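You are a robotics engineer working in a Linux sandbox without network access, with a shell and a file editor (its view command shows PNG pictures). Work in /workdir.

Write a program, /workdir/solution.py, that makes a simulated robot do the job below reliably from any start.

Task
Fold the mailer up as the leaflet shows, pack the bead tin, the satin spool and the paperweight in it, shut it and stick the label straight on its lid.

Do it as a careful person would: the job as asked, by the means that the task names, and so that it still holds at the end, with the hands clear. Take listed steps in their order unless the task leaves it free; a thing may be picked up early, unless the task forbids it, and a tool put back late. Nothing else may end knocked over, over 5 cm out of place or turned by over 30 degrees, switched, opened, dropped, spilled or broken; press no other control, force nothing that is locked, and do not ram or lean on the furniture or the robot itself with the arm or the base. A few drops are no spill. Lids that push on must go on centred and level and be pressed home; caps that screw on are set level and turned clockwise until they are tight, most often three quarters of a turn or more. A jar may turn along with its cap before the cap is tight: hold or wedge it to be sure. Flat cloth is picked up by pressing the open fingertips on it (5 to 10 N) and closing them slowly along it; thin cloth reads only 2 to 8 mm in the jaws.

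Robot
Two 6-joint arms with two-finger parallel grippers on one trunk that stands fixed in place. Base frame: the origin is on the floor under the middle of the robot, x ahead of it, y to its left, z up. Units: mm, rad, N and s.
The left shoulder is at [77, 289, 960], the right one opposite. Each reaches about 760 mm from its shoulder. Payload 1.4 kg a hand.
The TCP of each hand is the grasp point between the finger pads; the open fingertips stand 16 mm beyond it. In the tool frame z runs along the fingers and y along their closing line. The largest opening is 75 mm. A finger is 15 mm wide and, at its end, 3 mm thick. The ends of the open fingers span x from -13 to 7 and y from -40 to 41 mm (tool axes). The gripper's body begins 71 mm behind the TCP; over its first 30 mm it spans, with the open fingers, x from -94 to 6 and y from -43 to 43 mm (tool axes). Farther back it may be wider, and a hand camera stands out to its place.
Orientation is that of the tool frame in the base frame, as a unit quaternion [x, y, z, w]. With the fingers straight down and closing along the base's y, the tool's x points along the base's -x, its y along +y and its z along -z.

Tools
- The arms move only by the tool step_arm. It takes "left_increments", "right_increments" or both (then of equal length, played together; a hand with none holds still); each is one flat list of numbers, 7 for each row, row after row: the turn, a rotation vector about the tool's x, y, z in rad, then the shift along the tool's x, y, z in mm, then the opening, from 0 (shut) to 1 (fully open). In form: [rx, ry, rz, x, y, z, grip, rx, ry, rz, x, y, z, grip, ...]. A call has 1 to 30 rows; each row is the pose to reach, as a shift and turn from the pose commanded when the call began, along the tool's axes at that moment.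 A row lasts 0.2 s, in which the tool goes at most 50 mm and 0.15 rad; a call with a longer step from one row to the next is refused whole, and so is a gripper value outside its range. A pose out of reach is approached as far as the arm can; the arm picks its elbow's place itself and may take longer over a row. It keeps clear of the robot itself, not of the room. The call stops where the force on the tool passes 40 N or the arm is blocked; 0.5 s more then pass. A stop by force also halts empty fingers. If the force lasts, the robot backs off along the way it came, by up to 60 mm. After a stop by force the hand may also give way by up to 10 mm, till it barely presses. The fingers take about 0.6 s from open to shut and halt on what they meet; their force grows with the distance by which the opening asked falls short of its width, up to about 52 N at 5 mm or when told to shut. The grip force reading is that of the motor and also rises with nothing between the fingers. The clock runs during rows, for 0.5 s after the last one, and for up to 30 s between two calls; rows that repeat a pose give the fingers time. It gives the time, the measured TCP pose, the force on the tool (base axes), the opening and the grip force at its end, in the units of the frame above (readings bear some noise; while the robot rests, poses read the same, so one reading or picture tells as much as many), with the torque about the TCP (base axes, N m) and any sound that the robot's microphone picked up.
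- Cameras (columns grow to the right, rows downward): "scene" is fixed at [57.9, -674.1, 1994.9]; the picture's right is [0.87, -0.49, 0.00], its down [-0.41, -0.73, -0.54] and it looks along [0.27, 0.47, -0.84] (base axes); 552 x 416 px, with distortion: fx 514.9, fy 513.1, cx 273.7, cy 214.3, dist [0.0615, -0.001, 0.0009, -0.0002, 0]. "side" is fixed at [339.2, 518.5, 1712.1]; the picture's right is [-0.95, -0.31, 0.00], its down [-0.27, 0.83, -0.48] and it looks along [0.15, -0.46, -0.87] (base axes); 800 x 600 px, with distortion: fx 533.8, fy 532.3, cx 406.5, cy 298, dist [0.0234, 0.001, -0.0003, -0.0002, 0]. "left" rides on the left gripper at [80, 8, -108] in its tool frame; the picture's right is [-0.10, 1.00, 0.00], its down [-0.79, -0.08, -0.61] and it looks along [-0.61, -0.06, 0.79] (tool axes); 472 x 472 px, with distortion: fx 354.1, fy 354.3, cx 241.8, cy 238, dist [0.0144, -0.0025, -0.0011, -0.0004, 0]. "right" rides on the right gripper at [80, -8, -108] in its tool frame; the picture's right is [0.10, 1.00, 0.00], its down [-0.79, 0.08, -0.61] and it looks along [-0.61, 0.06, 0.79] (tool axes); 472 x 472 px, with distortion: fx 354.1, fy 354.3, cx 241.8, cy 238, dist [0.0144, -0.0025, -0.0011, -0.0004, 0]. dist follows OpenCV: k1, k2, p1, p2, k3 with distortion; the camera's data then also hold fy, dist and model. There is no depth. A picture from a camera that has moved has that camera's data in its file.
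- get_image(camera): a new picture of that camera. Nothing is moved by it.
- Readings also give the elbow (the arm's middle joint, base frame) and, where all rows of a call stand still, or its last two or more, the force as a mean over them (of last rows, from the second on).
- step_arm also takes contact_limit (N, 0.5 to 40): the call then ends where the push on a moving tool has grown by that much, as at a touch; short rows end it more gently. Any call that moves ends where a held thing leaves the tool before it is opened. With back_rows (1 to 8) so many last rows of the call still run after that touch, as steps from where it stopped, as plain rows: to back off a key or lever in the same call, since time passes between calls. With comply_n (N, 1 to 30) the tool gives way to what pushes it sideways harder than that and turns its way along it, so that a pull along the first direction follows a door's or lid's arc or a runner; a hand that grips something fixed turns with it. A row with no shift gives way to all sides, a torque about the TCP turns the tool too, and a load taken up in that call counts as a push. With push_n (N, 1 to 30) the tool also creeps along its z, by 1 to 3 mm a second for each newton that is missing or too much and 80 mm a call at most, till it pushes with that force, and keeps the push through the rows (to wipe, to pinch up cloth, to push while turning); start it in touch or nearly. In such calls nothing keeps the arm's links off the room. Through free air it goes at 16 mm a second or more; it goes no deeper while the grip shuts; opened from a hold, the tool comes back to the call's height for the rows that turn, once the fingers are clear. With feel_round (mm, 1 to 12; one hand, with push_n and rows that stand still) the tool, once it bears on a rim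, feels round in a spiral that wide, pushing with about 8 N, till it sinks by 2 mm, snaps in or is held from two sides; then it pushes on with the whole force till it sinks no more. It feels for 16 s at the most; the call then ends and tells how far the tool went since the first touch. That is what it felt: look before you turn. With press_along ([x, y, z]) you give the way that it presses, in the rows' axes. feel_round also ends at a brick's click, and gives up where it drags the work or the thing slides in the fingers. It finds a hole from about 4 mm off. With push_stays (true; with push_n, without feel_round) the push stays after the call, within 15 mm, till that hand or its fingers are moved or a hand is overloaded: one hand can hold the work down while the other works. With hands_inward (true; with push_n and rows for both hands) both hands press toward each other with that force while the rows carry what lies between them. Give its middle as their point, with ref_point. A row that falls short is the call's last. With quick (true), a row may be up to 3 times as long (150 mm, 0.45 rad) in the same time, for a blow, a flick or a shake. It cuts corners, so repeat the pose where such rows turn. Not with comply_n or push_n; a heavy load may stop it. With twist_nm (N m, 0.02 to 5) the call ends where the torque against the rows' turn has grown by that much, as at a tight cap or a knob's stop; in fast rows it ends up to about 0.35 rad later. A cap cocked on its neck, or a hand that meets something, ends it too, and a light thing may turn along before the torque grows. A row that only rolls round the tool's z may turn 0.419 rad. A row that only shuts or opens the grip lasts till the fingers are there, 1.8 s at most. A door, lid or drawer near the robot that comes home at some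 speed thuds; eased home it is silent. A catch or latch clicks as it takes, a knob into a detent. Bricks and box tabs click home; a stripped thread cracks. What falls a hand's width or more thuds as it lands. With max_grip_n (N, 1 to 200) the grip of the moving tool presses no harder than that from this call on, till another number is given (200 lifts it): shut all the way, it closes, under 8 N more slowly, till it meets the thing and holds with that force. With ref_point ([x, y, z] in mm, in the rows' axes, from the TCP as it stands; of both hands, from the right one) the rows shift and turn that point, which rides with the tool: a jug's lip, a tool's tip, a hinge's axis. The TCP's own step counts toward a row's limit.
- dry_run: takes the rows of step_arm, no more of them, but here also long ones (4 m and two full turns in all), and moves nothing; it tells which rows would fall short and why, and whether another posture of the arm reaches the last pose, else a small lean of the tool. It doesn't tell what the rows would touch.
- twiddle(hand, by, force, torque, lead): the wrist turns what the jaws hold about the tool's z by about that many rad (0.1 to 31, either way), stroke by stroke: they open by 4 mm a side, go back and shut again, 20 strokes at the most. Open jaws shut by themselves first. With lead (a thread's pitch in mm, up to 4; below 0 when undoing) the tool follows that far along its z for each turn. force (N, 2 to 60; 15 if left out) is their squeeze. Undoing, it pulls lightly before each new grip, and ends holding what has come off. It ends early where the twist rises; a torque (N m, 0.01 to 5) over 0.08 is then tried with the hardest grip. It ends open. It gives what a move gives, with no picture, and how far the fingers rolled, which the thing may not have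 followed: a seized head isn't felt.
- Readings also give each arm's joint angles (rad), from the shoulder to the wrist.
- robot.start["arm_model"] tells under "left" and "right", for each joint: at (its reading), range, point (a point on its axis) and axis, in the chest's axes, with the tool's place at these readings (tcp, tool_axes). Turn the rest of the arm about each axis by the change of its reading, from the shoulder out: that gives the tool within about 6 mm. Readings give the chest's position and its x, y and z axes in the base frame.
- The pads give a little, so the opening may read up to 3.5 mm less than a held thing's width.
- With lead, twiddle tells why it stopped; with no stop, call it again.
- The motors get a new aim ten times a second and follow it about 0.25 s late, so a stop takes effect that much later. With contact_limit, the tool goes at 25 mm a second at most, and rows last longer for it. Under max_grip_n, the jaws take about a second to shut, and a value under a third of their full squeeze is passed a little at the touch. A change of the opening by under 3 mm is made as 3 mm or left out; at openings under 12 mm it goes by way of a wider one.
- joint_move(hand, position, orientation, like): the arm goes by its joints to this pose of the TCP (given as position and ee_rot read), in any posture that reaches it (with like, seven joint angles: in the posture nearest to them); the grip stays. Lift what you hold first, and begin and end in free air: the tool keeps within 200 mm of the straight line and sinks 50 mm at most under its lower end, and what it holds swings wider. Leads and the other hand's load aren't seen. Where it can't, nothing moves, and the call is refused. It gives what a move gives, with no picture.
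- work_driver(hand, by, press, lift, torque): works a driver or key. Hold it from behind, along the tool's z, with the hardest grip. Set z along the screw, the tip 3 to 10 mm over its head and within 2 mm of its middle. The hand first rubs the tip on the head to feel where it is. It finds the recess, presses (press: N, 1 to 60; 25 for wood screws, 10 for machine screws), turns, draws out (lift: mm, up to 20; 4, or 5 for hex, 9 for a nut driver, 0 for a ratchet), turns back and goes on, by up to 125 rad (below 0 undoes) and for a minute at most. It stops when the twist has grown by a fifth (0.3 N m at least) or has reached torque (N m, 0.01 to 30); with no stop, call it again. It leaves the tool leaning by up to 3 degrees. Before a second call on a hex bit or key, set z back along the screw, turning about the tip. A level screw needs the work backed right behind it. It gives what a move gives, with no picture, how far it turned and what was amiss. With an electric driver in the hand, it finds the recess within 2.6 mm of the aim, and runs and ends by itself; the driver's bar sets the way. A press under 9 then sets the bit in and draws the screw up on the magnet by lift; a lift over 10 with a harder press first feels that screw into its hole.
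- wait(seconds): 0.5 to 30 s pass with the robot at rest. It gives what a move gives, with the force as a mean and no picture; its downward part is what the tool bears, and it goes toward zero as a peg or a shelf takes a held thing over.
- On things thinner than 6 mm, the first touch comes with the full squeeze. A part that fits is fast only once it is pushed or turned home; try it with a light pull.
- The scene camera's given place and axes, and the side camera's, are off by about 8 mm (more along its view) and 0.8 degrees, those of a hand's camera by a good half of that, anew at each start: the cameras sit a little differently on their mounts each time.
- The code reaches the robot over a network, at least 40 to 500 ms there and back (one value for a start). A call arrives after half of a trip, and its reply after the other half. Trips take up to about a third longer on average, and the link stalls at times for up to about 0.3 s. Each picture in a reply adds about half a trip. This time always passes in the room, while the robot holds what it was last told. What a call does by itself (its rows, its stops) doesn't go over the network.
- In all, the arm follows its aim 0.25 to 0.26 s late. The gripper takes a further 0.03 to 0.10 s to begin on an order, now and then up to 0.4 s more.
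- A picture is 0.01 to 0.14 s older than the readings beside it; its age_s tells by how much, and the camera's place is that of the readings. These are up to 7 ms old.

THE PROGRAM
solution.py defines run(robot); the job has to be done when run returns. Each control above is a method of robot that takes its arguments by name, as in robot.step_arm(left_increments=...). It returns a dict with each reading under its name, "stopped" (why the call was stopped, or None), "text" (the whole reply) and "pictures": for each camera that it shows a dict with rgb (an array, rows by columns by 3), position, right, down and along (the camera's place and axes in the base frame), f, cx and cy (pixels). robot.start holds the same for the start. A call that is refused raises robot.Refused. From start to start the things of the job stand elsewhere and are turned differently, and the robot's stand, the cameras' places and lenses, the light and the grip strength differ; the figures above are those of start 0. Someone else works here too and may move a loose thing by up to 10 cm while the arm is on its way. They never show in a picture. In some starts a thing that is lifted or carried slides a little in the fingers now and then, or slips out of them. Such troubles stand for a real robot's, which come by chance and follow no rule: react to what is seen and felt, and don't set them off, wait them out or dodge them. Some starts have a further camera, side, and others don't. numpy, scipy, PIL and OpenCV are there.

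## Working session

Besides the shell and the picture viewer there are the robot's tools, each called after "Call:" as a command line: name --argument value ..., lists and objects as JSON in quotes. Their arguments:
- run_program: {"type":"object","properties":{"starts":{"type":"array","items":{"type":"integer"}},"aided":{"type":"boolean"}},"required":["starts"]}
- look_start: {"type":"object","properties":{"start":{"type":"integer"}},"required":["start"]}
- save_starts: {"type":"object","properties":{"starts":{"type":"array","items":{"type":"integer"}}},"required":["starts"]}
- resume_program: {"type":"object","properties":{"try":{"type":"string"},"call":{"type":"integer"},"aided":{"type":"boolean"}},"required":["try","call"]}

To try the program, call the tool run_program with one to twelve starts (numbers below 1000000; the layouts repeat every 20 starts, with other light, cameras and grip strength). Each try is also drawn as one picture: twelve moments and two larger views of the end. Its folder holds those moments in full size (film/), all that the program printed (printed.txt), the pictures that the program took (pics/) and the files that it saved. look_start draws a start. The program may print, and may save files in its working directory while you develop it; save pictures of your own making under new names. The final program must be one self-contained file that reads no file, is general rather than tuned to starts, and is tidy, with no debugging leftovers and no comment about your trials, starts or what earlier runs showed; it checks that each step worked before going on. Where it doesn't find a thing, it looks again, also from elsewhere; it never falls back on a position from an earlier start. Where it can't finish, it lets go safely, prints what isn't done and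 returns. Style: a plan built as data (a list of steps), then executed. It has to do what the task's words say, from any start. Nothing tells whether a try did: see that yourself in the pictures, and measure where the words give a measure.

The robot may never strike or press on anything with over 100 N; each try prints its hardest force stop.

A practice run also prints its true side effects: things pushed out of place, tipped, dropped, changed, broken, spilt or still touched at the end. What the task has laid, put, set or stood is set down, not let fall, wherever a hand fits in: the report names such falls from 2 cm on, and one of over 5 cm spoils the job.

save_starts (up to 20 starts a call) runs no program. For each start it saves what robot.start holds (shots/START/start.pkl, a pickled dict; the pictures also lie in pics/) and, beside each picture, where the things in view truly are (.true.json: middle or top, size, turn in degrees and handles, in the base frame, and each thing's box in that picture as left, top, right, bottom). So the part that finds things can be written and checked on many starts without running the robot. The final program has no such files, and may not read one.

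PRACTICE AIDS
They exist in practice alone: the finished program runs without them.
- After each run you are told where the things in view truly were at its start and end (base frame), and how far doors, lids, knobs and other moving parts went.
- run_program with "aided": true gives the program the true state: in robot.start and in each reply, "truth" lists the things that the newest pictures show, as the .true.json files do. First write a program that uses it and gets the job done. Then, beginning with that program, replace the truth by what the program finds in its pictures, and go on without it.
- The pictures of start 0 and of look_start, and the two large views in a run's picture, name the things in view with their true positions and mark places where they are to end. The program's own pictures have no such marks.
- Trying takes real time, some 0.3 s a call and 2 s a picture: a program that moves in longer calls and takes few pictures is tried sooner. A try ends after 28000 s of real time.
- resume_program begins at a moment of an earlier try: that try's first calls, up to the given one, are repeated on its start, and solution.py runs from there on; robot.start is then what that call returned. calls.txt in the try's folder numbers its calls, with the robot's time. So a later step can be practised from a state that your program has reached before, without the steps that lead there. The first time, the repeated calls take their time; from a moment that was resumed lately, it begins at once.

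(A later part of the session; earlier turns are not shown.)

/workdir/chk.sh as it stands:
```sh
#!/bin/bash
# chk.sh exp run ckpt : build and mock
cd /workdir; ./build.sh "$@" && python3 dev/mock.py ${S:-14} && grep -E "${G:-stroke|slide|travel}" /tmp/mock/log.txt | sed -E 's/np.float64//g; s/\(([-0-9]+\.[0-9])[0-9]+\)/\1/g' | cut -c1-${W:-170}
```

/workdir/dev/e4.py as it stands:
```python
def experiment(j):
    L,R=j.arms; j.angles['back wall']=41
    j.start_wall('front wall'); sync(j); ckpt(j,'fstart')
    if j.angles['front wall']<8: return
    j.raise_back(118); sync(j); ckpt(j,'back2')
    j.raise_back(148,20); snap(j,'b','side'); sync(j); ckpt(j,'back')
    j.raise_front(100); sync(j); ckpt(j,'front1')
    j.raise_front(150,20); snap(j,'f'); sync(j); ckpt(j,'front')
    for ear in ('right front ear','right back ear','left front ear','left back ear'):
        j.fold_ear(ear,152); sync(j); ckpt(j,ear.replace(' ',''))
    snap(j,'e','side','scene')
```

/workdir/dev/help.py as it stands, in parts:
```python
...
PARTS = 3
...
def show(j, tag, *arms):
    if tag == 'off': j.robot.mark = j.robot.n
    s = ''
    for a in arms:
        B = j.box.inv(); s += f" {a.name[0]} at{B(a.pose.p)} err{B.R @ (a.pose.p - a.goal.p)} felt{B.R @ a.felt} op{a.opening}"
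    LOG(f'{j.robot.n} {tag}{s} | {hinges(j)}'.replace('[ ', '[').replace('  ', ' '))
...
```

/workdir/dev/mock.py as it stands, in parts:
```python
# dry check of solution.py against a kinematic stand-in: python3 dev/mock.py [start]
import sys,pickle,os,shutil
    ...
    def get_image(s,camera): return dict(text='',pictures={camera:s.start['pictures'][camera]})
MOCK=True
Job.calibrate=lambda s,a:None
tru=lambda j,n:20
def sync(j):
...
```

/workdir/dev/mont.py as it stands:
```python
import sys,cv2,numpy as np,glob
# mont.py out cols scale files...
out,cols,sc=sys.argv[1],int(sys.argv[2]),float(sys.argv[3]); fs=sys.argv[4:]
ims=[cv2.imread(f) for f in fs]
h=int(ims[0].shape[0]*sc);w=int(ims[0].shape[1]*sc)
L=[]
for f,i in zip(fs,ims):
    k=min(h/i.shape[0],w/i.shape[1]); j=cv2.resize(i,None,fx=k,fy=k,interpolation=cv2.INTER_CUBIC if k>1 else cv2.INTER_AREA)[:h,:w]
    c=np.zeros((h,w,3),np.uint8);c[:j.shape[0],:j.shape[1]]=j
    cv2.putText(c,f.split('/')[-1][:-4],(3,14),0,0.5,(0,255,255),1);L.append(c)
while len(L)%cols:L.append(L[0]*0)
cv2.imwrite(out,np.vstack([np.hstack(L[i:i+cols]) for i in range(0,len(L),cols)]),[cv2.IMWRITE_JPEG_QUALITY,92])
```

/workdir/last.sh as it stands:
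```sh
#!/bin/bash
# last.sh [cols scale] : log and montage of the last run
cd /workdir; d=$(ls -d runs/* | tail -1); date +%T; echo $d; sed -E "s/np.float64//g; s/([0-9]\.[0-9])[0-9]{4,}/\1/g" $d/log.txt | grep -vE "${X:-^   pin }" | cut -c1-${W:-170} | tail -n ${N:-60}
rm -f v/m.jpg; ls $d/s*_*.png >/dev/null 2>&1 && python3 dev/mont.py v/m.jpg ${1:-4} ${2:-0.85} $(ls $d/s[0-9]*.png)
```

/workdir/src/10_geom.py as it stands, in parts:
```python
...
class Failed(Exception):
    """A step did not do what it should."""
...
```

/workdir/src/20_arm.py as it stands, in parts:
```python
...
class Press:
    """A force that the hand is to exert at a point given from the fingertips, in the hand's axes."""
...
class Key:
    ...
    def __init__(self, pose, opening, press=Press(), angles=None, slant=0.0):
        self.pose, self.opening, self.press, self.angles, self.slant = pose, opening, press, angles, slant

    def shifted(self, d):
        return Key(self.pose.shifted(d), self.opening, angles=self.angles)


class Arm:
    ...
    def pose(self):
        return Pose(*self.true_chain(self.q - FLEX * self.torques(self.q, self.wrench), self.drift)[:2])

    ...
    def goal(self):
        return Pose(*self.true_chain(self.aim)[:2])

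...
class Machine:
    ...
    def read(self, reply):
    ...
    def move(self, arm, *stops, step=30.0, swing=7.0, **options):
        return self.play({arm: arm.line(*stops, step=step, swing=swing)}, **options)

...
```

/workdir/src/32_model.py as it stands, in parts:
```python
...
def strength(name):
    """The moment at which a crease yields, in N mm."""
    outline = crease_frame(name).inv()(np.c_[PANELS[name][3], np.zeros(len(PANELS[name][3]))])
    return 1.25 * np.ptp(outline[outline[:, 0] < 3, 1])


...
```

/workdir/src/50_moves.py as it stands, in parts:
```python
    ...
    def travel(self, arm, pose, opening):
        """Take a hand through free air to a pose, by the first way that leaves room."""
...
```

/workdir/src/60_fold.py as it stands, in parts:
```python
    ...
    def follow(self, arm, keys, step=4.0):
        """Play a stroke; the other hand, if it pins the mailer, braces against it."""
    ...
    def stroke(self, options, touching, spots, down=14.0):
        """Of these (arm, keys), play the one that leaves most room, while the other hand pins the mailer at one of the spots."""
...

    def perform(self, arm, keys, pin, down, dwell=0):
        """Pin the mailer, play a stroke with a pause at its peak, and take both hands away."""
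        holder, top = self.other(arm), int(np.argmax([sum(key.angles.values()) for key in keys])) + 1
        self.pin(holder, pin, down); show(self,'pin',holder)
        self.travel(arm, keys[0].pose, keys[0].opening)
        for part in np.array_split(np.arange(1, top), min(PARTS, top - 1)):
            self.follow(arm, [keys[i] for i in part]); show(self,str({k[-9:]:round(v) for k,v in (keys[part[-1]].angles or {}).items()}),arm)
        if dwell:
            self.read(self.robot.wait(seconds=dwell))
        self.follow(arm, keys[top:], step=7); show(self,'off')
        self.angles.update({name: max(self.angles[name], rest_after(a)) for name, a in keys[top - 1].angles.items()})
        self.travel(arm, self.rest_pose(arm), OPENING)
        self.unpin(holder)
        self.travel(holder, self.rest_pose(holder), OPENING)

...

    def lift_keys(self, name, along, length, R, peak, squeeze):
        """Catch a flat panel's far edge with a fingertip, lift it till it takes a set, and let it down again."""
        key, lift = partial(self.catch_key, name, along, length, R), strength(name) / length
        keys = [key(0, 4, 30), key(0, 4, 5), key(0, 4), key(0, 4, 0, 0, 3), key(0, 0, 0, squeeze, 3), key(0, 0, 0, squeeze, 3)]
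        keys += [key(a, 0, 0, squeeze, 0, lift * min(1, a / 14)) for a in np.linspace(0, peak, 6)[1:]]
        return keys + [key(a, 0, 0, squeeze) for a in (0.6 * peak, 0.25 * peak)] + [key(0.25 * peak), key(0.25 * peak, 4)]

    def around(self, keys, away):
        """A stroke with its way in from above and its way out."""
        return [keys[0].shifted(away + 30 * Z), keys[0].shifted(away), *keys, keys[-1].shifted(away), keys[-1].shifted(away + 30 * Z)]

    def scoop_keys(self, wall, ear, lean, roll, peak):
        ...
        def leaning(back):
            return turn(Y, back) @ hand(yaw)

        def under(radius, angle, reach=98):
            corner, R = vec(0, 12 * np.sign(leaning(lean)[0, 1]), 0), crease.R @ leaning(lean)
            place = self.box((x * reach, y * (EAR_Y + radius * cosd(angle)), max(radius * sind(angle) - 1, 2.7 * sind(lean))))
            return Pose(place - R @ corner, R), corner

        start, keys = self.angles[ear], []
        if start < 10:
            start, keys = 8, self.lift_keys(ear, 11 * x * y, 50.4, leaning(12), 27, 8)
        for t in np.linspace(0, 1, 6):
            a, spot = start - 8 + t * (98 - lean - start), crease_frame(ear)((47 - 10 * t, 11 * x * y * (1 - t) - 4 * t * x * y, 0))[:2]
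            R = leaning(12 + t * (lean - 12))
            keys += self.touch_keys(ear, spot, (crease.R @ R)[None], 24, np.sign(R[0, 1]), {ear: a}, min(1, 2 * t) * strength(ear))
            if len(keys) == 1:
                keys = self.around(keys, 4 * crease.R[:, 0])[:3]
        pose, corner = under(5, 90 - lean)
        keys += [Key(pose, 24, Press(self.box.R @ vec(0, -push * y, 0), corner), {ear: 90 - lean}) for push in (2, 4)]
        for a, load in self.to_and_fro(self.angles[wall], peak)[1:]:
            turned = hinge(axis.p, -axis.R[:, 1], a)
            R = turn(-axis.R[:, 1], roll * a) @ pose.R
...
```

Call:
resume_program --try "043_start14" --call 111 --aided true

```text
start 14: the program ran to its end; ended at 302 s after 11 calls; force stops 0; side effects: none; picture: runs/044_start14/film.png
truly, at the start (base frame, mm): mailer middle [356.0, 108.0, 741.0], turned -88.0 degrees; bead tin middle [399.0, -214.0, 758.0], turned -74.0 degrees; mailer inside top [360.0, 108.0, 743.0], turned -88.0 degrees; satin spool middle [312.0, -230.0, 758.0], turned -74.0 degrees; paperweight middle [482.0, -185.0, 758.0], turned -68.0 degrees; label middle [371.0, 424.0, 815.0], turned -107.0 degrees; mailer left outer wall middle [352.0, 228.0, 741.0], turned to -0.0 degrees (shut 90.0, open 0.0); mailer left wall top middle [350.0, 263.0, 741.0], turned to 0.0 degrees (shut 90.0, open 0.0); mailer left front ear middle [268.0, 213.0, 741.0], turned to -0.0 degrees (shut 90.0, open 0.0); mailer left back ear middle [436.0, 220.0, 741.0], turned to 0.0 degrees (shut 90.0, open 0.0); mailer front wall middle [271.0, 105.0, 741.0], turned to 0.0 degrees (shut 90.0, open 0.0); mailer left inner wall middle [349.0, 297.0, 741.0], turned to 0.0 degrees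 (shut 90.0, open 0.0); mailer back wall middle [442.0, 111.0, 741.0], turned to -0.0 degrees (shut 90.0, open 0.0); mailer left lid wing middle [522.0, 215.0, 741.0], turned to 0.0 degrees (shut 90.0, open 0.0); mailer lid middle [526.0, 115.0, 741.0], turned to -0.0 degrees (shut 90.0, open 0.0); mailer right outer wall middle [361.0, -12.0, 741.0], turned to -0.0 degrees (shut 90.0, open 0.0)
truly, at the end (base frame, mm): mailer middle [409.0, 96.0, 741.0], turned -87.0 degrees; bead tin middle [399.0, -214.0, 758.0], turned -74.0 degrees; mailer inside top [413.0, 96.0, 743.0], turned -87.0 degrees; satin spool middle [312.0, -230.0, 758.0], turned -74.0 degrees; paperweight middle [482.0, -185.0, 758.0], turned -68.0 degrees; label middle [371.0, 424.0, 815.0], turned -107.0 degrees; label feeder middle [408.0, 412.0, 777.0], turned -107.0 degrees; mailer left inner wall middle [399.0, 285.0, 742.0], turned to -0.0 degrees (shut 90.0, open 0.0); mailer left wall top middle [401.0, 251.0, 742.0], turned to 0.2 degrees (shut 90.0, open 0.0); mailer left front ear middle [319.0, 200.0, 742.0], turned to 0.0 degrees (shut 90.0, open 0.0); mailer left outer wall middle [403.0, 216.0, 742.0], turned to 0.0 degrees (shut 90.0, open 0.0); order picking board middle [398.0, -209.0, 744.0], turned -74.0 degrees; mailer left back ear middle [476.0, 207.0, 767.0], turned to 18.3 degrees (shut 90.0, open 0.0); mailer left lid wing middle [546.0, 204.0, 816.0], turned to 0.0 degrees (shut 90.0, open 0.0); mailer front wall middle [324.0, 92.0, 742.0], turned to 0.0 degrees (shut 90.0, open 0.0); mailer right inner wall middle [419.0, -93.0, 742.0], turned to 0.0 degrees (shut 90.0, open 0.0)
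truly, parts that move: mailer left outer wall turns from 90 (shut) to 0 (open) degrees: -0 at the start, -0 to 0.1 on the way, 0 at the end; mailer left wall top turns from 90 (shut) to 0 (open) degrees: 0 at the start, 0 to 0.2 on the way, 0.2 at the end; mailer left front ear turns from 90 (shut) to 0 (open) degrees: -0 at the start, -0 to -0 on the way, 0 at the end; mailer left back ear turns from 90 (shut) to 0 (open) degrees: 0 at the start, 0 to 18.5 on the way, 18.3 at the end; mailer front wall turns from 90 (shut) to 0 (open) degrees: 0 at the start, 0 to 0.1 on the way, 0 at the end; mailer left inner wall turns from 90 (shut) to 0 (open) degrees: 0 at the start, 0 to 0 on the way, -0 at the end; mailer back wall turns from 90 (shut) to 0 (open) degrees: -0 at the start, -0 to 97.9 on the way, 40.2 at the end; mailer left lid wing turns from 90 (shut) to 0 (open) degrees: 0 at the start, 0 to 0 on the way, 0 at the end
```

```bash
cd /workdir && N=100 X='^   pin |slants|stroke|^[0-9]+ pin' W=160 ./last.sh
```

```text
01:25:30
runs/044_start14
116 {'front ear': 27} r at[-71.7 -85.8 34.8] err[2.7 32.1 8.8] felt[0.1 0.7 0.7] op23.9 | M409,96,741 3 t0 Rfe=3.7
117 {'front ear': 38} r at[-89.2 -103.1  38.9] err[0.3 4. 6.4] felt[-0.  0.3 0.2] op23.9 | M409,96,741 3 t0 
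118 {'ront wall': 68, 'front ear': 38} r at[-45.8 -70.1 71.8] err[18.9 11.2 21.4] felt[-0.4 -0.7 0.4] op23.9 | M409,96,741 3 t0 
119 off | M409,96,741 3 t0 
== ckpt fstart call 122 t 302.1
```

```bash
cd /workdir && python3 - <<'P'
s=open('src/60_fold.py').read()
s=s.replace('''        self.travel(arm, keys[0].pose, keys[0].opening)
        for part in np.array_split(np.arange(1, top), min(PARTS, top - 1)):''','''        first = self.enter(arm, keys)
        for part in np.array_split(np.arange(first, top), min(PARTS, top - first)):''')
s=s.replace('''    def perform(self''','''    def enter(self, arm, keys):
        """Begin a stroke. If it begins by catching an edge, do that till the edge stays on the fingertip. Tells which Key is next."""
        held = [i + 1 for i, key in enumerate(keys) if key.holds]
        for _ in range(5):
            self.travel(arm, keys[0].pose, keys[0].opening)
            if not held:
                return 1
            self.follow(arm, keys[1:held[0]]); show(self,'caught',arm)
            if np.linalg.norm(arm.pose.p - arm.goal.p) < 14:
                return held[0]
            self.move(arm, arm.goal.shifted(20 * Z), Press(), arm.goal.shifted(25 * Z), step=8)
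        raise Failed("the card's edge keeps slipping off the finger")

    def perform(self''')
a=s.index("    def lift_keys(self"); b=s.index("    def around(self")
s=s[:a]+'''    def lift_keys(self, name, along, length, R, peak, squeeze):
        """Catch a flat panel's far edge with a fingertip, lift it till it takes a set, and let it down again."""
        key, lift = partial(self.catch_key, name, along, length, R), strength(name) / length
        keys = [key(0, 5, 30), key(0, 5, 5), key(0, 5), key(0, 5, 0, 0, 4), key(0, 0, 0, squeeze, 4), key(0, 0, 0, squeeze, 4)]
        keys += [key(a, 0, 0, squeeze, 0, lift * min(1, a / 14)) for a in np.linspace(0, peak, 5)[1:]]
        keys[-1].holds = True
        return keys + [key(a, 0, 0, squeeze) for a in (0.6 * peak, 0.3 * peak)] + [key(0.3 * peak), key(0.3 * peak, 4)]

'''+s[b:]
s=s.replace("leaning(12), 27, 8)","leaning(10), 28, 10)")
s=s.replace("R = leaning(12 + t * (lean - 12))","R = leaning(10 + t * (lean - 10))")
open('src/60_fold.py','w').write(s)
s=open('src/20_arm.py').read()
s=s.replace('''pose, opening, press, angles, slant
''','''pose, opening, press, angles, slant
        self.holds = False          # whether the fingertip must be found to hold an edge here
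''')
open('src/20_arm.py','w').write(s)
s=open('dev/mock.py').read()
s=s.replace("MOCK=True\n","MOCK=True\nArm.pose=property(lambda a:a.goal)\n")
open('dev/mock.py','w').write(s)
P
W=130 G='stroke|slide|travel' ./chk.sh dev/e4.py 043 slid2
```

```text
mock t 376 ok
  stroke ['left front ear', 'right front ear', 'front wall'] (11.2, 6) (14.9, 'left outer wall') [(15, 'left outer wall', 2), (15,resume 043_start14 call 111
```

Call:
resume_program --try "043_start14" --call 111 --aided true

```text
start 14: the program ran to its end; ended at 626 s after 86 calls; force stops 1, the hardest at 56 N; side effects: order box is still touched; order label feed is still touched; picture: runs/045_start14/film.png
truly, at the start (base frame, mm): mailer middle [356.0, 108.0, 741.0], turned -88.0 degrees; bead tin middle [399.0, -214.0, 758.0], turned -74.0 degrees; mailer inside top [360.0, 108.0, 743.0], turned -88.0 degrees; satin spool middle [312.0, -230.0, 758.0], turned -74.0 degrees; paperweight middle [482.0, -185.0, 758.0], turned -68.0 degrees; label middle [371.0, 424.0, 815.0], turned -107.0 degrees; mailer left outer wall middle [352.0, 228.0, 741.0], turned to -0.0 degrees (shut 90.0, open 0.0); mailer left wall top middle [350.0, 263.0, 741.0], turned to 0.0 degrees (shut 90.0, open 0.0); mailer left front ear middle [268.0, 213.0, 741.0], turned to -0.0 degrees (shut 90.0, open 0.0); mailer left back ear middle [436.0, 220.0, 741.0], turned to 0.0 degrees (shut 90.0, open 0.0); mailer front wall middle [271.0, 105.0, 741.0], turned to 0.0 degrees (shut 90.0, open 0.0); mailer left inner wall middle [349.0, 297.0, 741.0], turned to 0.0 degrees (shut 90.0, open 0.0); mailer back wall middle [442.0, 111.0, 741.0], turned to -0.0 degrees (shut 90.0, open 0.0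); mailer left lid wing middle [522.0, 215.0, 741.0], turned to 0.0 degrees (shut 90.0, open 0.0); mailer lid middle [526.0, 115.0, 741.0], turned to -0.0 degrees (shut 90.0, open 0.0); mailer right outer wall middle [361.0, -12.0, 741.0], turned to -0.0 degrees (shut 90.0, open 0.0)
truly, at the end (base frame, mm): mailer middle [413.0, 101.0, 741.0], turned -74.0 degrees; bead tin middle [399.0, -214.0, 758.0], turned -74.0 degrees; mailer inside top [417.0, 102.0, 743.0], turned -74.0 degrees; satin spool middle [312.0, -230.0, 758.0], turned -74.0 degrees; paperweight middle [482.0, -185.0, 758.0], turned -68.0 degrees; label middle [371.0, 424.0, 815.0], turned -107.0 degrees; mailer left inner wall middle [362.0, 283.0, 742.0], turned to -0.0 degrees (shut 90.0, open 0.0); mailer back wall middle [486.0, 122.0, 765.0], turned to 48.1 degrees (shut 90.0, open 0.0); mailer left wall top middle [372.0, 251.0, 742.0], turned to 0.3 degrees (shut 90.0, open 0.0); mailer left outer wall middle [381.0, 217.0, 742.0], turned to 0.1 degrees (shut 90.0, open 0.0); mailer right back ear middle [506.0, 17.0, 771.0], turned to 24.4 degrees (shut 90.0, open 0.0); mailer right outer wall middle [446.0, -14.0, 742.0], turned to 0.1 degrees (shut 90.0, open 0.0); mailer front wall middle [332.0, 78.0, 746.0], turned to 7.8 degrees (shut 90.0, open 0.0); mailer left back ear middle [454.0, 226.0, 765.0], turned to 4.7 degrees (shut 90.0, open 0.0); mailer left front ear middle [306.0, 180.0, 760.0], turned to 36.2 degrees (shut 90.0, open 0.0); mailer right front ear middle [362.0, -26.0, 745.0], turned to -0.5 degrees (shut 90.0, open 0.0)
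truly, parts that move: mailer left outer wall turns from 90 (shut) to 0 (open) degrees: -0 at the start, -0 to 0.4 on the way, 0.1 at the end; mailer left wall top turns from 90 (shut) to 0 (open) degrees: 0 at the start, 0 to 0.4 on the way, 0.3 at the end; mailer left front ear turns from 90 (shut) to 0 (open) degrees: -0 at the start, -0 to 47.5 on the way, 36.2 at the end; mailer left back ear turns from 90 (shut) to 0 (open) degrees: 0 at the start, -2.7 to 18.3 on the way, 4.7 at the end; mailer front wall turns from 90 (shut) to 0 (open) degrees: 0 at the start, 0 to 12 on the way, 7.8 at the end; mailer left inner wall turns from 90 (shut) to 0 (open) degrees: 0 at the start, 0 to 0 on the way, -0 at the end; mailer back wall turns from 90 (shut) to 0 (open) degrees: -0 at the start, -0 to 97.5 on the way, 48.1 at the end; mailer left lid wing turns from 90 (shut) to 0 (open) degrees: 0 at the start, 0 to 52.8 on the way, 17 at the end
EXC
```

```bash
cd /workdir && N=100 X='^   pin |slants|stroke|^[0-9]+ pin' W=160 ./last.sh
```

```text
01:32:20
runs/045_start14
116 caught l at[-78.4 113.4 24.1] err[-3.9 -4. -2.1] felt[0.3 -8.2 -2.3] op24.6 | M413,94,741 6 t0 Lfe=24.9
117 {'front ear': 18} l at[-78.3 115.9 11.3] err[2.2 -1.5 0.5] felt[-0.4 -1.  0.5] op23.9 | M413,94,741 6 t0 Lfe=11.6
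118 {'ront wall': 3, 'front ear': 45} l at[-98.7 76.6 14. ] err[-1.1 -3.1 0.8] felt[-0.2 0.9 2.2] op23.9 | M413,94,741 6 t0 Lfe=42.3 fw=2.0
119 {'ront wall': 68, 'front ear': 45} l at[-44.2 64.  64.3] err[20.6 -15.8 14.6] felt[-0.2 0.1 0.2] op23.9 | M413,94,741 6 t0 Lfe=47.5 fw=12.0
120 off | M413,94,741 6 t0 Lfe=35.7 fw=11.1
== ckpt fstart call 123 t 304.1
  push back wall 118 [(4.9), (6.3)] 6.8 ('left lid wing', (0, 0), (9.6)) ('left', ((26.9), 'table'), 'slant', [27, 16, 18, 20])
128 {'back wall': 65, 'lid': 4, ' lid wing': 5} l at[109.2 111.4 107.2] err[-1.8 -2.6 -4.8] felt[-2.2 0.7 1.3] op0.0 | M413,94,741 6 t0 Llidwg=5.0 bw=66.4 lid=1
129 {'back wall': 97, 'lid': 7, ' lid wing': 8} l at[31.7 111.9 117.7] err[-1.7 -1.6 -5.6] felt[-2.3 0.5 0.9] op0.0 | M413,94,741 6 t0 Llidwg=10.6 bw=97.5 lid=5
130 {'back wall': 118, 'lid': 7, ' lid wing': 8} l at[-6.4 112.3 108.8] err[1.4 -1.5 0.2] felt[-1.9 0.7 -0.2] op0.0 | M413,94,741 6 t0 Llidwg=52.8
131 off | M413,94,741 6 t0 Llidwg=19.1 bw=36.5 lid=-0.4
== ckpt back2 call 134 t 352.3
  push back wall 148 [(3.9), (6.1)] 43.5 ('right lid wing', (0, 0), (-11.3)) ('right', ((35.5), 'table'), 'slant', [35, 27, 11, 9, 15, 30])
139 {'back wall': 73, 'lid': 6, ' lid wing': 9} r at[ 85.1 -110.8 118.4] err[-7.2 4. -1.3] felt[-0.3 -0.1 0.4] op0.0 | M411,92,741 7 t0 Rlidwg=18.5
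140 {'back wall': 116, 'lid': 7, ' lid wing': 9} r at[-13.1 -112.9 103.4] err[-8.8 1. -7.1] felt[-0.1 -0.2 0.1] op0.0 | M411,92,741 7 t0 
141 {'back wall': 148, 'lid': 7, ' lid wing': 9} r at[-61.2 -115.4  54.5] err[-7.1 -1.8 -7.1] felt[0.5 0.7 -0.2] op0.0 | M411,92,741 7 t0 
143 off | M411,92,741 7 t0 bw=28.1
   travel left -3 left lid wing
147 snap b | M410,91,741 7 t0 Lbe=4.6
== ckpt back call 147 t 432.3
  push front wall 100 [(29.2), (2.7), (2.3), (12.1)] 2.8 ('front wall', (24, 1), (12.8)) ('right', ((12.8), 'stand'), 'slant', [26, 1, 1, 1, 7])
152 {'ront wall': 34} r at[-80.3 -26.3 53.3] err[12.5 5.2 17.1] felt[-0.5 -0.4 0.6] op24.4 | M410,92,741 7 t0 fw=7.6
153 {'ront wall': 67} r at[-51. -29.6 78.2] err[17.  1.9 19.4] felt[-0.8 -0.2 0.8] op24.4 | M410,92,741 7 t0 
154 {'ront wall': 100} r at[-26.8 -34.3 73.1] err[11.6 -2.8 9.9] felt[-0.1 -0.  0.3] op24.4 | M410,92,741 7 t0 
155 off | M410,92,741 7 t0 
== ckpt front1 call 158 t 470.6
  push front wall 150 [(8.8), (2.3), (1.7), (5.3)] 3.6 ('front wall', (24, 1), (9.7)) ('right', ((13.9), 'stand'), 'slant', [28, 1, 1, 1, 1, 1])
163 {'ront wall': 56} r at[-61.9 -28.5 70.7] err[15.3 3.1 17.3] felt[-1.3 -0.6 1. ] op23.9 | M410,92,741 7 t0 
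164 {'ront wall': 103} r at[-25.4 -35.5 70.1] err[10.4 -4.  7.4] felt[-0.  0.  0.4] op23.9 | M410,92,741 7 t0 
165 {'ront wall': 150} r at[-4.2 -39.1 27.2] err[-3.4 -7.6 -12.6] felt[-0.6 -0.4 0.5] op23.9 | M410,92,741 7 t0 
167 off | M410,92,741 7 t0 
171 snap f | M410,92,741 7 t0 
== ckpt front call 171 t 533.0
  push right front ear 152 [(4.1), (2.8)] 2.8 ('right front ear', (0, 0), (15.4)) ('right', ((16.9), 'stand'), 'slant', [39, 18, 2, 2, 2, 2, 2])
176 {'front ear': 44} r at[-87.1 -112.  33. ] err[1.8 4.9 6.6] felt[-0.2 -0.9 1.1] op0.0 | M410,92,741 7 t0 
177 {'front ear': 104} r at[-87.9 -73.8 45.8] err[-1.2 4.3 3.1] felt[0.2 0.4 -0.4] op0.0 | M409,92,741 7 t0 
178 {'front ear': 152} r at[-94.5 -55.9 22.8] err[-5.8 -2.1 -4.5] felt[0.5 0.9 -1. ] op0.0 | M409,92,741 7 t0 
179 off | M409,92,741 7 t0 
== ckpt rightfrontear call 182 t 572.5
  push right back ear 152 [inf, (2.7)] 2.8 ('right back ear', (0, 0), (14.5)) ('right', ((17.8), 'right lid wing'), 'slant', [13, 2, 5, 2, 2, 2, 2])
187 {' back ear': 54} r at[ 68.9 -111.1  43.9] err[1.3 -1.7 -2.6] felt[-0.7 1.6 1.2] op0.0 | M409,92,741 7 t0 bw=59.8 Rbe=29.0
188 {' back ear': 109} r at[ 73.5 -100.6  50.7] err[11.2 -22.6 -2.9] felt[-0.4 4.3 -1. ] op0.0 | M414,97,741 11 t0 bw=66.3 Rbe=35.3 Rlidwg=50.8
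189 {' back ear': 152} r at[96.5 -83.3 43.6] err[24.8 -29.5  2.7] felt[-0.6 5.3 -3.7] op0.0 | M413,101,741 16 t0 bw=57.4 Rbe=28.1 Rlidwg=56.4
190 off | M413,101,741 16 t0 bw=67.0 Rbe=38.5 Rlidwg=28.8
== ckpt rightbackear call 193 t 610.6
  push left front ear 152 [(1.9), (6.4)] 1.9 ('left front ear', (0, 0), (15.7)) ('left', ((16.4), 'table'), 'slant', [14, 2, 1, 2, 1, 2])
   call 197 ['stops so far: 1, the hardest at 56 N', 'stopped in row 17 (left hand): the force on the tool passed its limit at 56 N (the readings are from after
    ~~~~~~~~~^^^^^^^^^^^^^^^^^^^^^^^^^^^^^^^^^^^^^^^^^^^^^^^^^^^^^^^^^^^^^^^^^^^^^^^^^^^^^^^^^^^^^^^^^^^^^^^^^^^^^^^^^^^^^
  File "solution.py", line 942, in push
    self.perform(*best[1:4], down, dwell)
    ~~~~~~~~~~~~^^^^^^^^^^^^^^^^^^^^^^^^^
  File "solution.py", line 975, in perform
    first = self.enter(arm, keys)
  File "solution.py", line 962, in enter
    self.travel(arm, keys[0].pose, keys[0].opening)
    ~~~~~~~~~~~^^^^^^^^^^^^^^^^^^^^^^^^^^^^^^^^^^^^
  File "solution.py", line 765, in travel
    self.play({arm: best[2]})
    ~~~~~~~~~^^^^^^^^^^^^^^^^
  File "solution.py", line 385, in play
    raise Failed(f"the arm stopped short: {self.reply['stopped'] or 'out of reach'}")
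<run_path>.Failed: the arm stopped short: stopped in row 17 (left hand): the force on the tool passed its limit at 56 N (the readings are from after the stop); 
```

```bash
cd /workdir && ls && wc -l src/*.py dev/*.py && cat src/10_geom.py src/20_arm.py
```

```text
__pycache__
build.sh
calib1.py
calib2.py
chk.sh
dev
fitshape.py
hin.py
last.sh
ov.py
pics
runs
shots
solution.py
src
start0
t1.py
t2.py
t3.py
t4.py
v
   96 src/10_geom.py
   62 src/15_cam.py
  242 src/20_arm.py
  121 src/30_blank.py
  128 src/32_model.py
   62 src/40_job.py
  118 src/50_moves.py
  248 src/60_fold.py
   25 dev/cam.py
   26 dev/e1.py
   28 dev/e2.py
   11 dev/e3.py
   11 dev/e4.py
   13 dev/e5.py
   16 dev/e6.py
  104 dev/help.py
    9 dev/kfit.py
   31 dev/kin.py
   51 dev/lib0.py
   44 dev/mock.py
   12 dev/mont.py
   14 dev/off.py
   17 dev/prim.py
   41 dev/shape.py
 1530 total
"""Fold the mailer, pack it, shut it and label it.

Units are mm, degrees (for card and hand angles) and rad (for joints). The flat blank serves as the target by which
both arms and all cameras are calibrated; from then on poses are those of the true fingertips.
"""
import copy
from functools import partial
from itertools import product

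import cv2
import numpy as np
from scipy.ndimage import map_coordinates
from scipy.optimize import least_squares
from scipy.spatial import cKDTree
from scipy.spatial.transform import Rotation, Slerp

TABLE = 740.0                       # height of the table's top
X, Y, Z = np.eye(3)


class Failed(Exception):
    """A step did not do what it should."""


# ---------------------------------------------------------------- geometry

def vec(*v):
    return np.array(v, float)


def unit(v):
    return v / (np.linalg.norm(v, axis=-1, keepdims=True) + 1e-12)


def turn(axis, degrees):
    return Rotation.from_rotvec(np.radians(degrees) * unit(np.asarray(axis, float))).as_matrix()


def exp_rot(v):
    return Rotation.from_rotvec(v).as_matrix()


def log_rot(R):
    return Rotation.from_matrix(R).as_rotvec()


def sind(a):
    return np.sin(np.radians(a))


def cosd(a):
    return np.cos(np.radians(a))


def wrap(degrees, period=360.0):
    return (degrees + period / 2) % period - period / 2


class Pose:
    """A rigid placement: pose(points) maps points out of it, a * b chains two."""

    def __init__(self, p=(0, 0, 0), R=np.eye(3)):
        self.p, self.R = np.array(p, float), np.array(R, float)

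    def __call__(self, points):
        return np.asarray(points, float) @ self.R.T + self.p

    def __mul__(self, other):
        return Pose(self(other.p), self.R @ other.R)

    def inv(self):
        return Pose(-self.R.T @ self.p, self.R.T)

    def shifted(self, d):
        return Pose(self.p + d, self.R)

    def towards(self, other, t):
        return Pose(self.p + (other.p - self.p) * t, self.R @ exp_rot(log_rot(self.R.T @ other.R) * t))

    @property
    def yaw(self):
        return np.degrees(np.arctan2(self.R[1, 0], self.R[0, 0]))


def flat(x, y, yaw, z=TABLE):
    return Pose((x, y, z), turn(Z, yaw))


def hinge(point, axis, degrees):
    R = turn(axis, degrees)
    return Pose(point - R @ point, R)


def hand(yaw=0.0, lean=0.0, towards=0.0):
    """Fingers down and turned by yaw (at 0 the camera looks along x), then leant so that they point to a bearing."""
    return turn(turn(Z, towards) @ -Y, lean) @ turn(Z, yaw) @ np.diag([-1.0, 1.0, -1.0])


# ---------------------------------------------------------------- arms

TIP = vec(0, 0, 16)                 # the fingertips, from the TCP
OPENING = 75.0
PIN = 60.0                          # the opening of a hand that holds the mailer down
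STICTION = vec(2, 6, 4, 4, 4, 4) / 1000       # how far each joint stays behind its aim
STIFFNESS = vec(75, 75, 72, 15.5, 11, 10) * 1000    # of the motors, in N mm a rad
FLEX = vec(2, 0.8, 2.2, 5, 9, 10) / 1e6             # of the links, which the readings don't show, in rad a N mm
BACKLASH = vec(2, 1, 0, 0, 0.3, 0.3) / 1000   # how far each link stays behind its motor
# What is calibrated, as (expected value, spread): joint zeros; turn and shift of the camera's mount; turn and shift of
# the arm's foot; give of the joints under the arm's weight.
ARM_PRIOR = np.array([(0, .03)] * 3 + [(0, .07)] * 3 + [(0, .005)] * 3 + [(0, 3.5)] * 3 + [(0, .01), (-.015, .015), (0, .03)]
                     + [(0, 20)] * 3 + [(.006, .005), (.025, .012), (.13, .05), (.22, .08)]).T


class Press:
    """A force that the hand is to exert at a point given from the fingertips, in the hand's axes."""

    def __init__(self, force=(0, 0, 0), at=(0, 0, 0), torque=(0, 0, 0)):
        self.force, self.at, self.torque = np.array([force, at, torque], float)

    def wrench(self, pose):
        return np.r_[self.force, np.cross(pose.R @ self.at, self.force) + self.torque]


class Key:
    """One moment of a stroke: the fingertips' pose and opening, what they press with, the panels' angles then, and
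    by how many degrees the touch is aslant to the way that the panel goes."""

    def __init__(self, pose, opening, press=Press(), angles=None, slant=0.0):
        self.pose, self.opening, self.press, self.angles, self.slant = pose, opening, press, angles, slant
        self.holds = False          # whether the fingertip must be found to hold an edge here

    def shifted(self, d):
        return Key(self.pose.shifted(d), self.opening, angles=self.angles)


class Arm:
    """Kinematics of one arm, as its motors read them and as they truly are."""

    def __init__(self, start, name):
        model = start["arm_model"][name]
        chest = Pose(start["chest position"], np.array(start["chest axes"]).T)
        self.name, self.side = name, 1 if name == "left" else -1
        self.joints = [i for i, a in enumerate(model["axis"]) if np.any(a)]
        self.zero, self.limits = np.array(model["at"])[self.joints], np.array(model["range"])[self.joints]
        self.points = chest(model["point"])[self.joints]
        self.axes = unit(np.array(model["axis"])[self.joints] @ chest.R.T)
        self.cross = np.array([np.cross(np.eye(3), a) for a in self.axes])
        self.tool = chest * Pose(model["tcp"], Rotation.from_matrix(np.array(model["tool_axes"]).T).as_matrix())
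        self.mount = self.tool.inv() * Camera(start["pictures"][name]).pose
        self.errors = ARM_PRIOR[0].copy()
        self.q = self.zero.copy()           # as last read
        self.aim = self.zero.copy()         # where the joints should be
        self.sent = self.tool               # the pose last commanded
        self.drift = np.zeros(6)            # which way each joint last went, -1 to 1
        self.trim = np.zeros(6)             # added to the aim to make up for what the readings show
        self.grip = 1.0
        self.wrench = np.zeros(6)           # the force and torque that the hand is told to exert

    def chain(self, q):
        """TCP place and axes, joint places and joint axes, for any array of joint readings."""
        R, t = np.eye(3), np.zeros(3)
        points, axes = np.empty(q.shape + (3,)), np.empty(q.shape + (3,))
        d = (q - self.zero)[..., None, None]
        turns = np.eye(3) + np.sin(d) * self.cross + (1 - np.cos(d)) * (self.cross @ self.cross)
        for j in range(6):
            points[..., j, :], axes[..., j, :] = R @ self.points[j] + t, R @ self.axes[j]
            R = R @ turns[..., j, :, :]
            t = points[..., j, :] - R @ self.points[j]
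        return R @ self.tool.p + t, R @ self.tool.R, points, axes

    def true_chain(self, q, drift=0.0, errors=None):
        """The same for the true arm, with the fingertips' place for the TCP's."""
        e = self.errors if errors is None else errors
        p, R, points, axes = self.chain(q)
        load = np.zeros(q.shape)
        for centre, last, mass in ((points[..., 2, :], 2, 1.5), (points[..., 3, :], 3, 1.2), (p - R @ vec(44, 0, 110), 5, 1)):
            arm = centre[..., None, :] - points[..., :last, :]
            load[..., :last] += mass * (arm[..., 0] * axes[..., :last, 1] - arm[..., 1] * axes[..., :last, 0]) / 1000
        p, R, points, axes = self.chain(q + e[:6] + load * np.r_[0, e[18:22], 0] - drift * BACKLASH)
        foot, about = exp_rot(e[12:15]), vec(380, 100, TABLE)
        shift = about - foot @ about + e[15:18]
        return (p + R @ TIP) @ foot.T + shift, foot @ R, points @ foot.T + shift, axes @ foot.T

    def true_mount(self, errors=None):
        """The camera, from the fingertips."""
        e = self.errors if errors is None else errors
        return Pose(self.mount.p + e[9:12] - TIP, exp_rot(e[6:9]) @ self.mount.R)

    def torques(self, q, wrench):
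        tip, _, points, axes = self.true_chain(q)
        return (np.cross(axes, tip[..., None, :] - points) * wrench[..., None, :3] + axes * wrench[..., None, 3:]).sum(axis=-1)

    def give(self, q, wrench):
        """How far the joints' aims must lead for the hand to exert this."""
        return self.torques(q, wrench) * (1 / STIFFNESS + FLEX)

    @property
    def pose(self):
        return Pose(*self.true_chain(self.q - FLEX * self.torques(self.q, self.wrench), self.drift)[:2])

    @property
    def felt(self):
        """The force that the fingertips exert, from how far the joints are behind their aims."""
        torques = (self.aim + self.give(self.aim, self.wrench) - self.q) * STIFFNESS
        levers = self.torques(self.q, np.eye(6)[:3]).T
        weights = 1 / (STICTION * STIFFNESS + 0.1 * np.abs(torques))
        return np.linalg.lstsq(levers * weights[:, None], torques * weights, rcond=None)[0]

    @property
    def goal(self):
        return Pose(*self.true_chain(self.aim)[:2])

    def solve(self, poses, q=None):
        """Joint readings that bring the fingertips to these poses, and how far each is from the joints' ends."""
        p, R = np.array([a.p for a in poses]), np.array([a.R for a in poses])
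        q = np.broadcast_to(self.aim if q is None else q, (len(poses), 6)).copy()
        size, busy = np.full(len(q), np.inf), np.arange(len(q))
        for _ in range(40):
            at, axes_at, points, axes = self.true_chain(q[busy])
            miss = np.c_[(p[busy] - at) / 200, log_rot(R[busy] @ axes_at.swapaxes(1, 2))]
            before, size[busy] = size[busy], np.linalg.norm(miss, axis=1)
            J = np.concatenate([np.cross(axes, at[:, None] - points) / 200, axes], axis=2)
            damping = (1e-4 + 0.05 * size[busy])[:, None, None] * np.eye(6)
            step = np.linalg.solve(J @ J.swapaxes(1, 2) + damping, J @ miss[..., None])[..., 0]
            q[busy] += step / np.maximum(1, np.abs(step).max(axis=1, keepdims=True) / 0.4)
            busy = busy[(size[busy] > 2e-4) & (size[busy] < 0.97 * before)]
            if not len(busy):
                break
        room = np.minimum(q - self.limits[:, 0], self.limits[:, 1] - q)
        room[:, 2] = np.minimum(room[:, 2], q[:, 2] - 0.3)
        return q, np.where(size < 2e-3, room.min(axis=1), -1.0)

    def posture(self, poses):
        """Solve from the arm's usual posture, turned towards each pose."""
        d = np.array([a.p for a in poses]) - self.points[0]
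        q = np.tile(vec(0, 0.7, 1.4, 0.9, 1.57, 0), (len(poses), 1))
        q[:, 0] = np.arctan2(d[:, 1], d[:, 0]) * self.axes[0, 2]
        return self.solve(poses, q)

    def line(self, *stops, step=30.0, swing=7.0):
        """Rows along straight lines. A stop is a pose, or else an opening in mm or a Press for the poses after it."""
        poses, grips, wrenches, last, grip, wrench, press = [], [], [], self.goal, self.grip, self.wrench, None
        for stop in stops:
            if isinstance(stop, Press):
                press = stop
            elif not isinstance(stop, Pose):
                grip = min(1.0, stop / OPENING)
            else:
                after = wrench if press is None else press.wrench(stop)
                angle = np.degrees(np.linalg.norm(log_rot(last.R.T @ stop.R)))
                n = int(np.ceil(max(np.linalg.norm(stop.p - last.p) / step, angle / swing, np.abs(after - wrench)[:3].max() / 4, 1e-3)))
                poses += [last.towards(stop, (i + 1) / n) for i in range(n)]
                grips += [grip] * n
                wrenches += list(np.linspace(wrench, after, n + 1)[1:])
                last, wrench = stop, after
        q, room = self.posture(poses)
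        if room.min() < 0.03:
            raise Failed(f"the {self.name} hand cannot reach {poses[room.argmin()].p.round()}")
        return list(zip(q, grips, wrenches))

    def sweep(self, pose, opening=None):
        """Rows that turn the joints evenly to a pose."""
        (q,), (room,) = self.posture([pose])
        if room < 0.03:
            raise Failed(f"the {self.name} hand cannot reach {pose.p.round()}")
        return self.sweep_joints(q, opening=opening)

    def sweep_joints(self, *stops, opening=None):
        """Rows that turn the joints evenly through these readings, easing off and in."""
        grip, path = self.grip if opening is None else min(1.0, opening / OPENING), np.array([self.aim, *stops])
        gone = np.r_[0, np.cumsum((np.abs(np.diff(path, axis=0)) * vec(1, 1, 1, 0.8, 0.8, 0.7)).max(axis=1) + 1e-6)]
        t = np.linspace(0, 1, 4 + int(gone[-1] / 0.075))[1:]
        return [(q, grip, np.zeros(6)) for q in np.transpose([np.interp(t * t * (3 - 2 * t) * gone[-1], gone, j) for j in path.T])]

    def commands(self, rows):
        """The TCP poses to send for these rows: ahead of their aims by what the joints stick and give."""
        out, aim, drift, last = [], self.aim, self.drift, self.sent
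        for q, grip, wrench in rows:
            drift = np.clip(drift + (q - aim) / 0.002, -1, 1)
            pose = Pose(*self.chain(q + drift * STICTION + self.give(q, wrench) + self.trim)[:2])
            n = int(max(np.linalg.norm(pose.p - last.p) / 48, np.linalg.norm(log_rot(last.R.T @ pose.R)) / 0.145)) + 1
            out += [(last.towards(pose, (i + 1) / n), grip, q, drift, wrench) for i in range(n)]
            aim, last = q, pose
        return out


class Machine:
    """The robot: plays rows on both arms and keeps their state."""

    def __init__(self, robot):
        self.robot, self.reply = robot, robot.start
        self.left, self.right = self.arms = [Arm(robot.start, name) for name in ("left", "right")]
        self.read(robot.start)

    def read(self, reply):
        self.reply = reply
        for arm in self.arms:
            tcp = Pose(reply[arm.name + "_position"], Rotation.from_quat(reply[arm.name + "_ee_rot"]).as_matrix())
            arm.q = np.array(reply[arm.name + "_joint angles"])[arm.joints]
            p, R, points, axes = arm.chain(arm.q)
            J = np.c_[np.cross(axes, p - points) / 0.1, axes / 0.001].T
            miss = np.r_[(tcp.p - p) / 0.1, log_rot(tcp.R @ R.T) / 0.001]
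            arm.q += np.linalg.solve(J.T @ J + np.eye(6) / 0.001 ** 2, J.T @ miss)
            arm.tcp, arm.opening = tcp, reply[arm.name + "_opening"]
            arm.force = np.array(reply[arm.name + "_contact_force"])

    def play(self, rows, **options):
        """Play {arm: rows} together; the shorter list waits at its end. Tells what was heard."""
        plans = {arm: arm.commands(r) for arm, r in rows.items()}
        count, heard = max(map(len, plans.values())), ""
        for first in range(0, count, 30):
            args = {}
            for arm, plan in plans.items():
                part = (plan + plan[-1:] * count)[first:min(count, first + 30)]
                steps = [(arm.sent.inv() * pose, grip) for pose, grip, *_ in part]
                args[arm.name + "_increments"] = [float(v) for s, grip in steps for v in (*log_rot(s.R), *s.p, grip)]
                arm.sent, arm.grip, arm.aim, arm.drift, arm.wrench = part[-1]
            self.read(self.robot.step_arm(**args, **options))
            heard += str(self.reply.get("sound", ""))
            if self.reply["stopped"] or "out of reach" in self.reply["text"]:
                for arm in plans:
                    arm.sent, arm.aim, arm.trim, arm.wrench = arm.tcp, arm.q.copy(), np.zeros(6), np.zeros(6)
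                raise Failed(f"the arm stopped short: {self.reply['stopped'] or 'out of reach'}")
        return heard

    def move(self, arm, *stops, step=30.0, swing=7.0, **options):
        return self.play({arm: arm.line(*stops, step=step, swing=swing)}, **options)

    def settle(self):
        """Wait till the arms have stopped swinging."""
        for _ in range(5):
            before = np.array([arm.q for arm in self.arms])
            self.read(self.robot.wait(seconds=0.6))
            if np.abs(before - [arm.q for arm in self.arms]).max() < 0.0015:
                break

    def picture(self, name):
        return Camera(self.robot.get_image(camera=name)["pictures"][name])
```

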